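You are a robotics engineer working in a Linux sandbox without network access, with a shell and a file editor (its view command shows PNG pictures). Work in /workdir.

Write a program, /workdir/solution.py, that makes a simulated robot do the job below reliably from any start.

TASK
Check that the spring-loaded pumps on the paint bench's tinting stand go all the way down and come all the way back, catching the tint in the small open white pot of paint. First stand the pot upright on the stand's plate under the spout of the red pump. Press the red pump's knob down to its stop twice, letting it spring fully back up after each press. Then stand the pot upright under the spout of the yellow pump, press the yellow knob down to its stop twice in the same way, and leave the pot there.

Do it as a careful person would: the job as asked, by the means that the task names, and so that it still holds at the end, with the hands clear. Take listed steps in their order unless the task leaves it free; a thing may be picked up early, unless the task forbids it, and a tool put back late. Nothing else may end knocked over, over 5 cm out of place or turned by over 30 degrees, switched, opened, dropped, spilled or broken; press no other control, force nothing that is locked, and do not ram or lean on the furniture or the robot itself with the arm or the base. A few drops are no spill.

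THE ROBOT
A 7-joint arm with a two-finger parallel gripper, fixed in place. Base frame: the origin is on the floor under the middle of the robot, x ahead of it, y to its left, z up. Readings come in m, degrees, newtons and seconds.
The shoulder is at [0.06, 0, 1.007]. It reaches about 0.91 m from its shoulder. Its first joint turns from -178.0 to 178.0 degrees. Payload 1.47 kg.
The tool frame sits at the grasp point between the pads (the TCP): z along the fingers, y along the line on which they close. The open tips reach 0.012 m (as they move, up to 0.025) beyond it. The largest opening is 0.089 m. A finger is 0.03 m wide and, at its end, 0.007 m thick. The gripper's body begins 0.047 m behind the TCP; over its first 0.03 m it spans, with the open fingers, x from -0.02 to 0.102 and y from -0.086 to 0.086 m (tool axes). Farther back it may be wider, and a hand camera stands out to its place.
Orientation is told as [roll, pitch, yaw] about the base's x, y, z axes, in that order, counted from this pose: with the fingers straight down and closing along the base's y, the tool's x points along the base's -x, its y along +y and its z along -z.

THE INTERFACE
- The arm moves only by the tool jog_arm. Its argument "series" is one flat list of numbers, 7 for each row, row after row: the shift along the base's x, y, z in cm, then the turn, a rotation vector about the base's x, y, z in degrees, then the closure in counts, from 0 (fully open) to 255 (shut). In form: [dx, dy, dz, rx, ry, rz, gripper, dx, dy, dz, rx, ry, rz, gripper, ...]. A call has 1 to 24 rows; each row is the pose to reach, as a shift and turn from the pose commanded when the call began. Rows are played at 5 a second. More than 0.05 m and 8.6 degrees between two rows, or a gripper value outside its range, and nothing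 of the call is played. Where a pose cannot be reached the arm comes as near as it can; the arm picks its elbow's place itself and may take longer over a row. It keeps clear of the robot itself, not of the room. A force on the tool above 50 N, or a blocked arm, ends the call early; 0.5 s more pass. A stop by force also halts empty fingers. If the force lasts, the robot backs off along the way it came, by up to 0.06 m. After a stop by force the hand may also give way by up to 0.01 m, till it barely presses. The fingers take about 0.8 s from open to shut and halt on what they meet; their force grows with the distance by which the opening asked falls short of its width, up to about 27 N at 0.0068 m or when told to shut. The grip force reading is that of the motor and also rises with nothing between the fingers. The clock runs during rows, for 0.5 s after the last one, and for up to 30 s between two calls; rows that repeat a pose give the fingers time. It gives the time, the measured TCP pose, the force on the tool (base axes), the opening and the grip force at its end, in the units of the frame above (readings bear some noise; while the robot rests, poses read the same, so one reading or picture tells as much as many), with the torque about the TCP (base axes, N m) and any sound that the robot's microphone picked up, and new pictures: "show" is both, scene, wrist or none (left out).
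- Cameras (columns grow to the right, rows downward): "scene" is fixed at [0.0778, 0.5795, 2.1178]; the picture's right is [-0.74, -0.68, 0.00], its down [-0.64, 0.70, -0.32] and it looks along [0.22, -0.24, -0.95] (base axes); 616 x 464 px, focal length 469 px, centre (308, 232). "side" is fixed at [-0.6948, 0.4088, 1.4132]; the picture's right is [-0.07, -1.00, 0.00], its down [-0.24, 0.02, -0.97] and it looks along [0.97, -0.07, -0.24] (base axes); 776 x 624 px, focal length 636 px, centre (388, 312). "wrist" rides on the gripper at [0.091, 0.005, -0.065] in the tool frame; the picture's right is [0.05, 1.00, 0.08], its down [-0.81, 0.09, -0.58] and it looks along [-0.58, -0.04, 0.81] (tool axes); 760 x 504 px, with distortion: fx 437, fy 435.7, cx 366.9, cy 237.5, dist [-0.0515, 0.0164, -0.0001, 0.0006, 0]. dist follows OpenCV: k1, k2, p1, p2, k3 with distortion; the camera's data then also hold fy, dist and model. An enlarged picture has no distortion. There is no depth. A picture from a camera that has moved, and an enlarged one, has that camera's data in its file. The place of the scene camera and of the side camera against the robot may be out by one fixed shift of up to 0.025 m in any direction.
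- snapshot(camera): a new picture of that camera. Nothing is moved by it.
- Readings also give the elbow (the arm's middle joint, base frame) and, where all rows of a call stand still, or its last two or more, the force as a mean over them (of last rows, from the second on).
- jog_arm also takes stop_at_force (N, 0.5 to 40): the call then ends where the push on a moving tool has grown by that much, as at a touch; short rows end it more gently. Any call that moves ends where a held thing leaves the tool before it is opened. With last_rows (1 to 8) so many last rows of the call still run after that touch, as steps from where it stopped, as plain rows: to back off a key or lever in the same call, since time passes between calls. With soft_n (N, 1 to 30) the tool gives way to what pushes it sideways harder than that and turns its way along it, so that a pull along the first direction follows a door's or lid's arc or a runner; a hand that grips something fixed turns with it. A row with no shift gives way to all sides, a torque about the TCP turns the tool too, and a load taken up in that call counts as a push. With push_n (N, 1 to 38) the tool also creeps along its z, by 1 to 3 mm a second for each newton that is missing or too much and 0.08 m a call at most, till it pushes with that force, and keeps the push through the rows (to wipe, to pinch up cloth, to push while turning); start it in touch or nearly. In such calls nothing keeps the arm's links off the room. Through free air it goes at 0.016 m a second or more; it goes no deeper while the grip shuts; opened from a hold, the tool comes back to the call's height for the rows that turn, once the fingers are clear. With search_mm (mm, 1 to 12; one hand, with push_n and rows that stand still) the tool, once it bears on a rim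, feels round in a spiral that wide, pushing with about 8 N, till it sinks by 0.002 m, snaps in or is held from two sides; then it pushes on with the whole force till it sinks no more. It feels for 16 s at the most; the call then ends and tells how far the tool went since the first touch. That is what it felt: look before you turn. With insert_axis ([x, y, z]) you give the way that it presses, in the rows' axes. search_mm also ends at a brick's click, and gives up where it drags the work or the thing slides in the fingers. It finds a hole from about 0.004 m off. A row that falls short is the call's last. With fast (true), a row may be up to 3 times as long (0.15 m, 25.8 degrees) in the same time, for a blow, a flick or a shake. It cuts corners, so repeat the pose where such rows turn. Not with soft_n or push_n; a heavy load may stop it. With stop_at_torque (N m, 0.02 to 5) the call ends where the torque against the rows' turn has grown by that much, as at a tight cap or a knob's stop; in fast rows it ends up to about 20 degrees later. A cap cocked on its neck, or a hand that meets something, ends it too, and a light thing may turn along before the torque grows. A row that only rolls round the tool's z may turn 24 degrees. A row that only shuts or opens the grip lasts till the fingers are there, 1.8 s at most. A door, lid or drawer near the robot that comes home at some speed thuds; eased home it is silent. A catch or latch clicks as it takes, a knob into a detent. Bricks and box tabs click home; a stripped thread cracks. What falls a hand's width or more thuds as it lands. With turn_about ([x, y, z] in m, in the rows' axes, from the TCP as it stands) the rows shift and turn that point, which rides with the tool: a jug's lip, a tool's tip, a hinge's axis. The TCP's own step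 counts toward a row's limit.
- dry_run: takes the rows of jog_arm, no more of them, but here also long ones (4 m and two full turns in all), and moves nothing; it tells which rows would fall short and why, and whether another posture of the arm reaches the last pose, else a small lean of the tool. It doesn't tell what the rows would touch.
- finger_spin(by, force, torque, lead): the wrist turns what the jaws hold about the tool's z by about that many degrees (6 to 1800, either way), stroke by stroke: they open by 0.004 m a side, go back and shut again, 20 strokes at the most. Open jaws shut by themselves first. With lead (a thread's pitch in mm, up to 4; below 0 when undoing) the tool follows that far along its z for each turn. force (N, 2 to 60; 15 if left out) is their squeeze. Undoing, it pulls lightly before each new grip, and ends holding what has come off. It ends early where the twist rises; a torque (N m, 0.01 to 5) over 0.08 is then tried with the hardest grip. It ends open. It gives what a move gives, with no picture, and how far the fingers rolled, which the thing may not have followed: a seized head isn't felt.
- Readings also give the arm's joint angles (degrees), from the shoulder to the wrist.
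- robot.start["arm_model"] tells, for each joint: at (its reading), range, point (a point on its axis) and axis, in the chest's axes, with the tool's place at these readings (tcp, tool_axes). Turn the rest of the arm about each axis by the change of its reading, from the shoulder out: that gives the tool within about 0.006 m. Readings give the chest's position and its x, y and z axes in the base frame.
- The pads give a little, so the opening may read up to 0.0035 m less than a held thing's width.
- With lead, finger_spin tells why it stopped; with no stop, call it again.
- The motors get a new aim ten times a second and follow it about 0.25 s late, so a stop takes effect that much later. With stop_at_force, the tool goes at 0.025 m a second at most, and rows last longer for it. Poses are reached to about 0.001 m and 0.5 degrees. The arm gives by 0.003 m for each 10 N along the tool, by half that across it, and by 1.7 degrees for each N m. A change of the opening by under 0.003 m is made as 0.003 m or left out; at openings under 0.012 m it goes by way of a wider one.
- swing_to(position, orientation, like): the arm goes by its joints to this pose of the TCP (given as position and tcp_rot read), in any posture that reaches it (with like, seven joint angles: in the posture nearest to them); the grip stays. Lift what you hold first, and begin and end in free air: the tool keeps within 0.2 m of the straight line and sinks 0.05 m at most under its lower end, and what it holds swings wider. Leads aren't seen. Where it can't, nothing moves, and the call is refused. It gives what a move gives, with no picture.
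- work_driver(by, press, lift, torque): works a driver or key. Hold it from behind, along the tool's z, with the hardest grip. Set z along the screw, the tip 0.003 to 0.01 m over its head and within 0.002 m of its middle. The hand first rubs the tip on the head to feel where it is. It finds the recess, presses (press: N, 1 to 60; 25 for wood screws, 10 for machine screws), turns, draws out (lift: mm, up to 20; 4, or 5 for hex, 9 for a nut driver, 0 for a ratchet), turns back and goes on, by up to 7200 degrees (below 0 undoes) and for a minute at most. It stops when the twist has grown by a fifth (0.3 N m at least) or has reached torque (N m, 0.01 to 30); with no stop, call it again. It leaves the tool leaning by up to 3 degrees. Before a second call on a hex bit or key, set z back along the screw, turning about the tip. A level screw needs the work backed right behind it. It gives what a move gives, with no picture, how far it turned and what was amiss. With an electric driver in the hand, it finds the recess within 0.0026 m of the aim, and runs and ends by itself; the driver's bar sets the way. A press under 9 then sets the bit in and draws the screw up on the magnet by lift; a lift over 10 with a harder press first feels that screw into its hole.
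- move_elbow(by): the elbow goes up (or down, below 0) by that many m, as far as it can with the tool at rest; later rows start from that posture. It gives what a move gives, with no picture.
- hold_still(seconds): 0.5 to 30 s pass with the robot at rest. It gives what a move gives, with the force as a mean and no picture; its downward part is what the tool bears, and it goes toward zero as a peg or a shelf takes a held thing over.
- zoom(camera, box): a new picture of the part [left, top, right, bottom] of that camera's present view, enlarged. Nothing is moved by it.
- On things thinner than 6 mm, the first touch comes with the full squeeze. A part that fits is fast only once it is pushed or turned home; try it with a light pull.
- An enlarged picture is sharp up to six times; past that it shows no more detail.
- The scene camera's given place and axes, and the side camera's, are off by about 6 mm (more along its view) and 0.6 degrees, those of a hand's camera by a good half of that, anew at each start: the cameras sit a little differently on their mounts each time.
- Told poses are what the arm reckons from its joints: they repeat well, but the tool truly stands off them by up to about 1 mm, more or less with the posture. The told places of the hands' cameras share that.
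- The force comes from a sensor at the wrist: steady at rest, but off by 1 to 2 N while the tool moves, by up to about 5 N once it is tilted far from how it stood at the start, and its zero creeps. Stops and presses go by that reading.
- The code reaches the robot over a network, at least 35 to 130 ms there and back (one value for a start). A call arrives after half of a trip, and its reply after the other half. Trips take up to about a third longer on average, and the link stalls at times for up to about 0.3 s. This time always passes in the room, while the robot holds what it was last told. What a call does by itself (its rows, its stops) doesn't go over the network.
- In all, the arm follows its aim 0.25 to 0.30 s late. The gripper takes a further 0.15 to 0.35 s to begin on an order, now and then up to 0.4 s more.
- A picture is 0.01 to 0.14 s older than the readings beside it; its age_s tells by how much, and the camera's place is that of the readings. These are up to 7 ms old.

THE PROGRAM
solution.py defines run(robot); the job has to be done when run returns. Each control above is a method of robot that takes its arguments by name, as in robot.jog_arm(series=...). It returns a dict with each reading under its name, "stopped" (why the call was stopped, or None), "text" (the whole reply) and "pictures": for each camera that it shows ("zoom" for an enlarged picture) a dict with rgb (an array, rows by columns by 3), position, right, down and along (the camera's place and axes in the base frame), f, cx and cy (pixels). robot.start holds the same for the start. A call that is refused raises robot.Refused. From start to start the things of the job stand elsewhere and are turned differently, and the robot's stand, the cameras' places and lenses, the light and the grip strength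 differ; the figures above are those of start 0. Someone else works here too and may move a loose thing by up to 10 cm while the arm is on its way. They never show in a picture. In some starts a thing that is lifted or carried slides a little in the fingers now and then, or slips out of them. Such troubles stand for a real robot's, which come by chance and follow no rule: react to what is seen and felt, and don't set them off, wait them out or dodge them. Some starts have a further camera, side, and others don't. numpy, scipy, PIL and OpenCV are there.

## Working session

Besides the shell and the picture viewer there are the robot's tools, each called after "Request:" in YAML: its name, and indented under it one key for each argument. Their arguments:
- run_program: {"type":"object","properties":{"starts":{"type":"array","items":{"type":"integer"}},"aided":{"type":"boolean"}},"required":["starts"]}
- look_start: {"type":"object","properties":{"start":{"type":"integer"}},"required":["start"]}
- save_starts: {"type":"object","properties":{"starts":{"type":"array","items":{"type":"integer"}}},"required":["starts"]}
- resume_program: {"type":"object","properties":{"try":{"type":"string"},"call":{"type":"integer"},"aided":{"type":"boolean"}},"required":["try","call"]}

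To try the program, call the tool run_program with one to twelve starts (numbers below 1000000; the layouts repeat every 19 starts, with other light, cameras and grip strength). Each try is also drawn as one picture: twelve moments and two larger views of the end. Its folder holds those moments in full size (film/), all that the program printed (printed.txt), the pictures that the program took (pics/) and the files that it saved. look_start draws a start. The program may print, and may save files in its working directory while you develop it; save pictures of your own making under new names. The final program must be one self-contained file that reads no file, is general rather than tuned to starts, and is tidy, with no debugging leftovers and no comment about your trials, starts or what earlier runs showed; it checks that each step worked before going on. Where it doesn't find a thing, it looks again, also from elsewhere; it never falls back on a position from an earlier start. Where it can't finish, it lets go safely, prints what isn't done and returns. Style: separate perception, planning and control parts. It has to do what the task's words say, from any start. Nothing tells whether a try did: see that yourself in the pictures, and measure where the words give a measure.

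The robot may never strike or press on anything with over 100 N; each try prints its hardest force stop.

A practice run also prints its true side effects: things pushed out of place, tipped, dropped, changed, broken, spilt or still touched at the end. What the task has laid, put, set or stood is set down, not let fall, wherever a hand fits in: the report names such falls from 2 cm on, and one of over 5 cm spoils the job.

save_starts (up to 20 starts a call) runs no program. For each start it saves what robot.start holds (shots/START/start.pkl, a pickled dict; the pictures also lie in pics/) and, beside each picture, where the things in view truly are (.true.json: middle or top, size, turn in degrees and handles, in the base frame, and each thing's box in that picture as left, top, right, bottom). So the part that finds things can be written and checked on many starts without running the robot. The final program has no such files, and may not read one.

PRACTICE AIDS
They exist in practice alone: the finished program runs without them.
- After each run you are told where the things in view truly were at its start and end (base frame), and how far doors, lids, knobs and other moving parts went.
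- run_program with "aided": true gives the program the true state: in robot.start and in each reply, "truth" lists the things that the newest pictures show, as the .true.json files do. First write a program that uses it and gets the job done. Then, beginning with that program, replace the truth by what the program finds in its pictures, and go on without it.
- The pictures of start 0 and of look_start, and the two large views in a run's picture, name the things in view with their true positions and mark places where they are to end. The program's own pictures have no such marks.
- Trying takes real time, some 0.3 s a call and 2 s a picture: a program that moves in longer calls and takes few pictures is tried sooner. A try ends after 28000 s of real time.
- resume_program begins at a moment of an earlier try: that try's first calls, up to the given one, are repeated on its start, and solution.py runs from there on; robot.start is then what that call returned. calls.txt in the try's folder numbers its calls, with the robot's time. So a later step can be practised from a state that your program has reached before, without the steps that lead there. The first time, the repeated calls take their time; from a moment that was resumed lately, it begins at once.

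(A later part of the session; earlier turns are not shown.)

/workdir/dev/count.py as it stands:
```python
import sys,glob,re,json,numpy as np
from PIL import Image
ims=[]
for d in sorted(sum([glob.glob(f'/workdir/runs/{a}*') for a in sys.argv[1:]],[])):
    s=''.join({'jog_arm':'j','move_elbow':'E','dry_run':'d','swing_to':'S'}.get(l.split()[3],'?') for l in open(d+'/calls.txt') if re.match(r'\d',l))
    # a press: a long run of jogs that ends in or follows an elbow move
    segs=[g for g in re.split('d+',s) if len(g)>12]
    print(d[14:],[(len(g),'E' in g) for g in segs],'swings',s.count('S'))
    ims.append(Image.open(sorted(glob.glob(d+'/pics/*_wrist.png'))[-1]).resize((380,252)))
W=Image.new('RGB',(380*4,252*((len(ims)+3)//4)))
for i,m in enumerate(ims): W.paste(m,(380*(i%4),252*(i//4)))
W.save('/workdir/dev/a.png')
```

```bash
cd /workdir; cmp solution.py runs/025_start50800/solution.py && echo same; cp solution.py dev/final_v2.py; python dev/count.py 024 025 | sed 's/, True)/P/g; s/, False)/c/g; s/(//g'; python - <<'E'
import glob
from PIL import Image, ImageDraw
Image.open('/workdir/dev/a.png').resize((1216,1210)).save('/workdir/dev/a.png')
fs=[]
for d in ('024_start884001','025_start776624','025_start809662'):
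    f=sorted(glob.glob(f'/workdir/runs/{d}/pics/*_wrist.png'))[5:-3]; fs+=f+[None]*(-len(f)%10)
W=Image.new('RGB',(171*10,113*(len(fs)//10)))
for i,f in enumerate(fs):
    if f: m=Image.open(f).convert('RGB').resize((171,113)); ImageDraw.Draw(m).text((2,2),f[-13:-10],fill='cyan'); W.paste(m,(171*(i%10),113*(i//10)))
W.save('/workdir/dev/b.png')
E
```

```text
same
024_start202388 [36c, 21P, 23P, 28c, 16c, 24P, 22P] swings 0
024_start203919 [28c, 24P, 28P, 26c, 23P, 24P] swings 0
024_start211231 [32c, 22P, 21P, 28c, 21P, 23P] swings 0
024_start248428 [38c, 27P, 28P, 29c, 25P, 36P] swings 0
024_start248811 [38c, 26P, 26P, 28c, 36P, 24P] swings 0
024_start343677 [40c, 29P, 23P, 29c, 26P, 25P] swings 0
024_start379453 [26c, 24P, 26P, 28c, 27P, 29P] swings 0
024_start586767 [28c, 28P, 28P, 28c, 25P, 22P] swings 0
024_start592098 [34c, 24P, 23P, 28c, 30P, 24P] swings 0
024_start738122 [24c, 40P, 27P, 26c, 25P, 27P] swings 0
024_start835489 [28c, 45P, 23P, 29c, 24P, 22P] swings 0
024_start884001 [16c, 42c, 28P, 24P, 29c, 24P, 25P] swings 0
025_start243770 [36c, 27P, 28P, 28c, 20P, 26P] swings 0
025_start282715 [24c, 25P, 25P, 29c, 22P, 22P] swings 0
025_start485842 [26c, 26P, 29P, 29c, 22P, 24P] swings 0
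025_start490900 [34c, 26P, 18P, 28c, 31P, 24P] swings 0
025_start50800 [36c, 23P, 25P, 28c, 27P, 25P] swings 0
025_start615093 [37c, 25P, 27P, 28c, 23P, 26P] swings 0
025_start711586 [32c, 30P, 27P, 28c, 22P, 24P] swings 0
025_start722140 [44c, 43P, 23P, 29c, 24P, 27P] swings 0
025_start776624 [28c, 18c, 24P, 25P, 28c, 22P, 27P] swings 0
025_start809662 [22c, 30c, 23P, 23P, 28c, 26P, 26P] swings 0
025_start884121 [39c, 16c, 26P, 22P, 28c, 23P, 23P] swings 0
025_start911293 [38c, 27P, 25P, 28c, 28P, 25P] swings 0
```

View /workdir/dev/a.png

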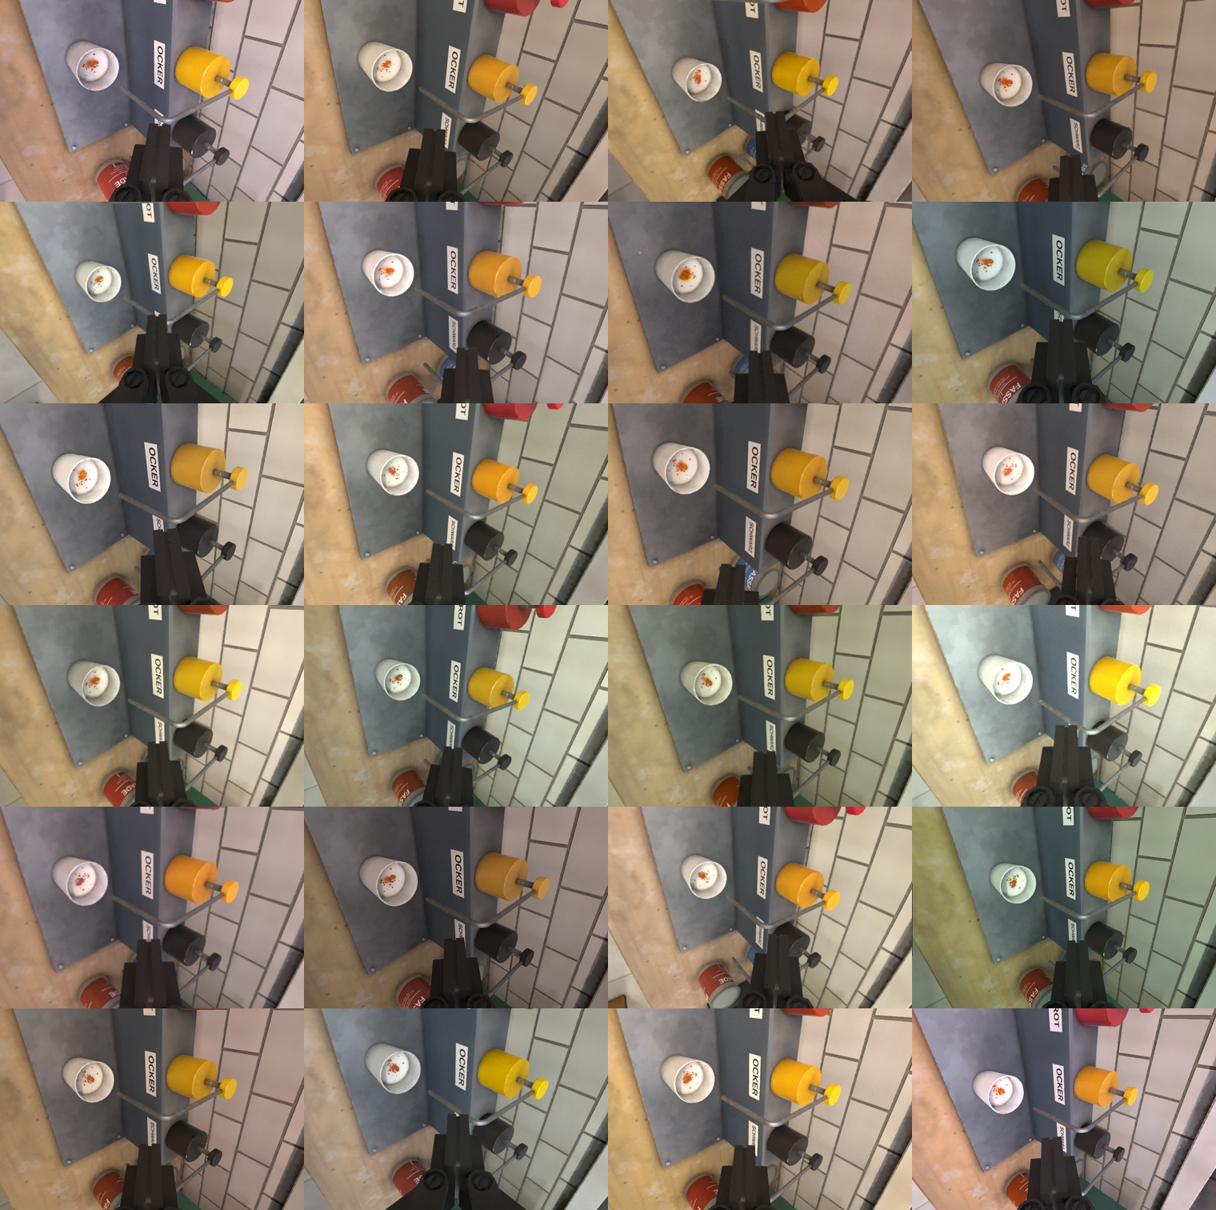

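View /workdir/dev/b.png

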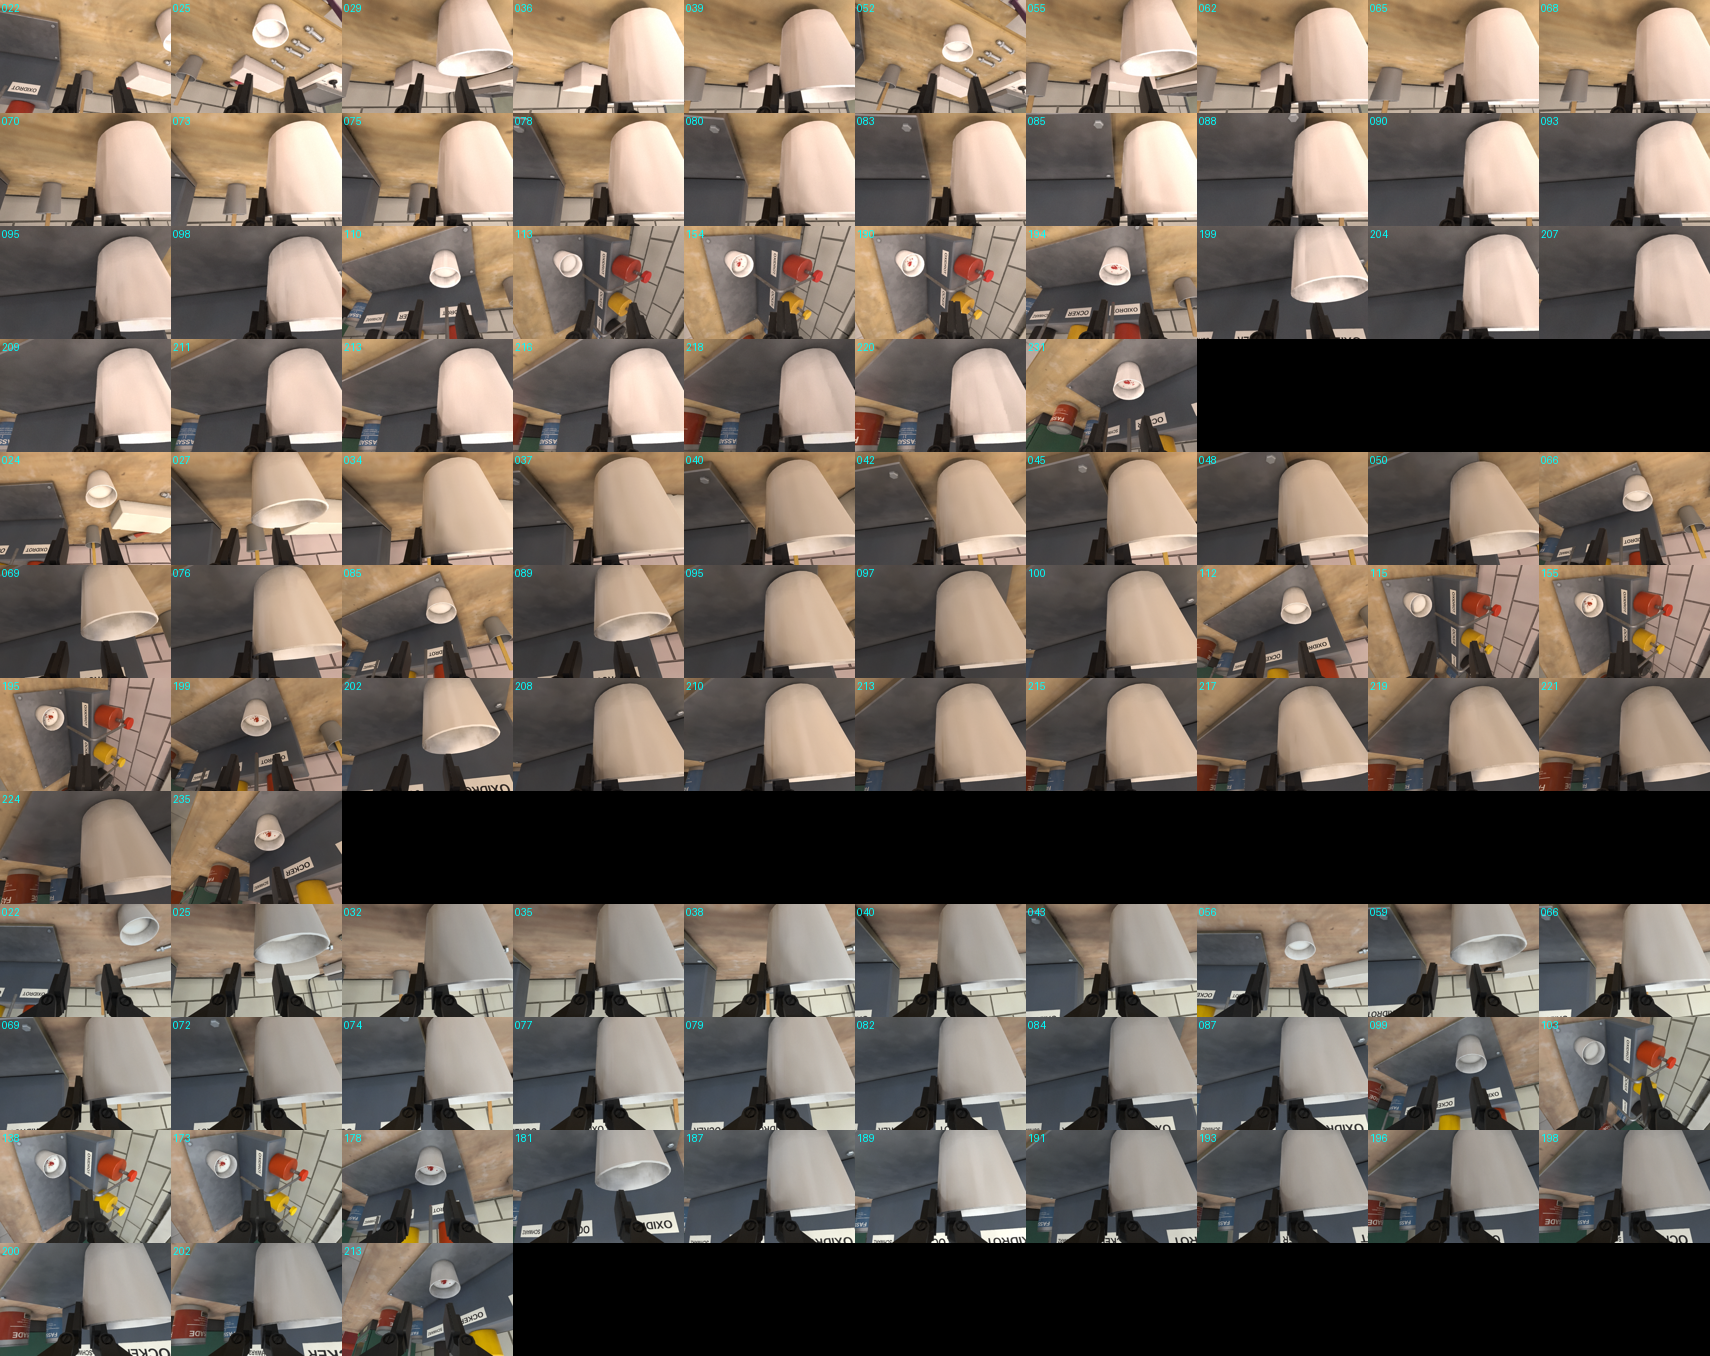

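```bash
cd /workdir && python - <<'E'
import glob
from PIL import Image
R='/workdir/runs/'
ims=[Image.open(sorted(glob.glob(R+'024_start379453/pics/*_wrist.png'))[-1]).crop((30,70,330,270))]
ims+=[Image.open(R+f) for f in ('025_start776624/pics/076_wrist.png','025_start776624/pics/095_wrist.png','025_start809662/pics/032_wrist.png','025_start809662/pics/040_wrist.png','025_start809662/pics/043_wrist.png')]
W=Image.new('RGB',(1500,664))
for i,m in enumerate(ims): W.paste(m.resize((500,332)),(500*(i%3),332*(i//3)))
W.save('/workdir/dev/a.png')
E
sed -n 1,8p solution.py; grep -c "" solution.py; grep -n "DBG\|truth\|open(\|pickle" solution.py
```

```text
"""Work the red and the yellow tint pump twice each, catching the tint in the white pot.

The parts are: the shapes of the things, perception (outlines of those shapes fitted to
pictures), planning (poses and routes), control (moving, holding, pressing) and the job.
Lengths are in metres, angles in degrees, forces in newtons.
"""
from collections import namedtuple
from contextlib import suppress
941
```

View /workdir/dev/a.png

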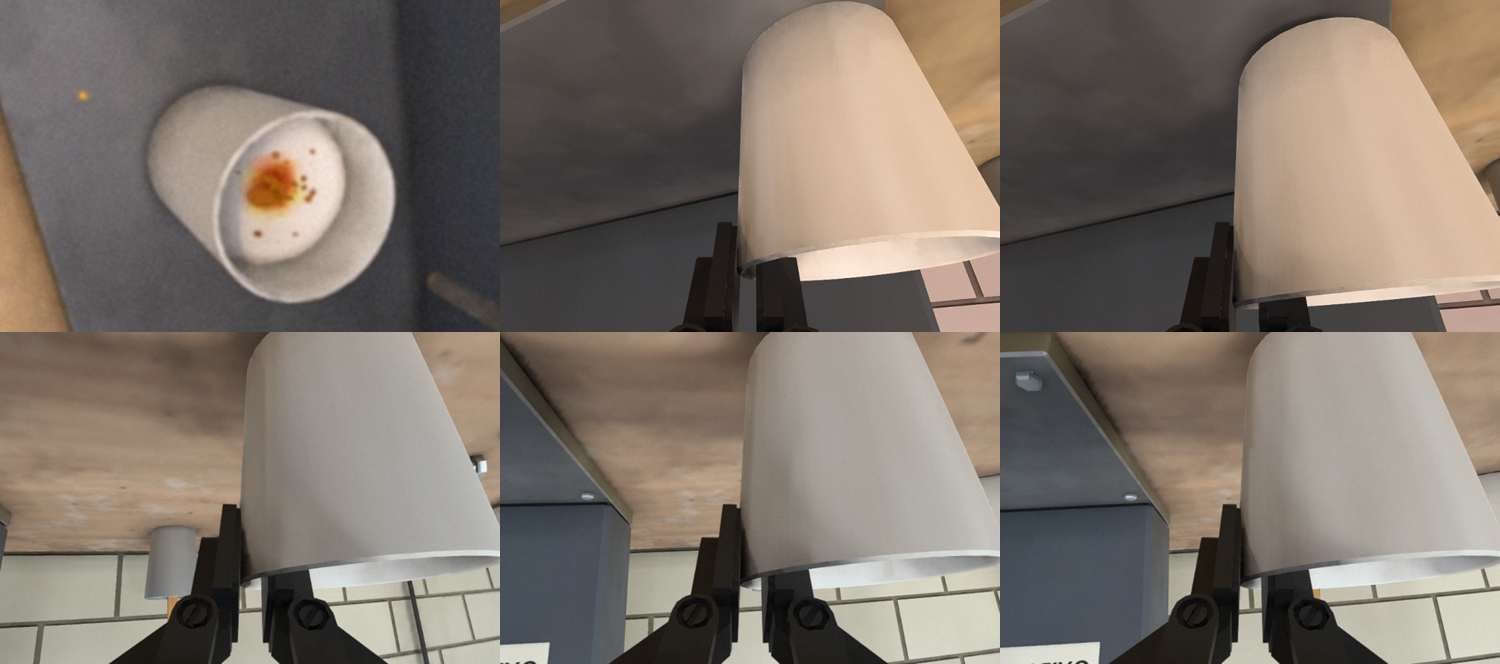

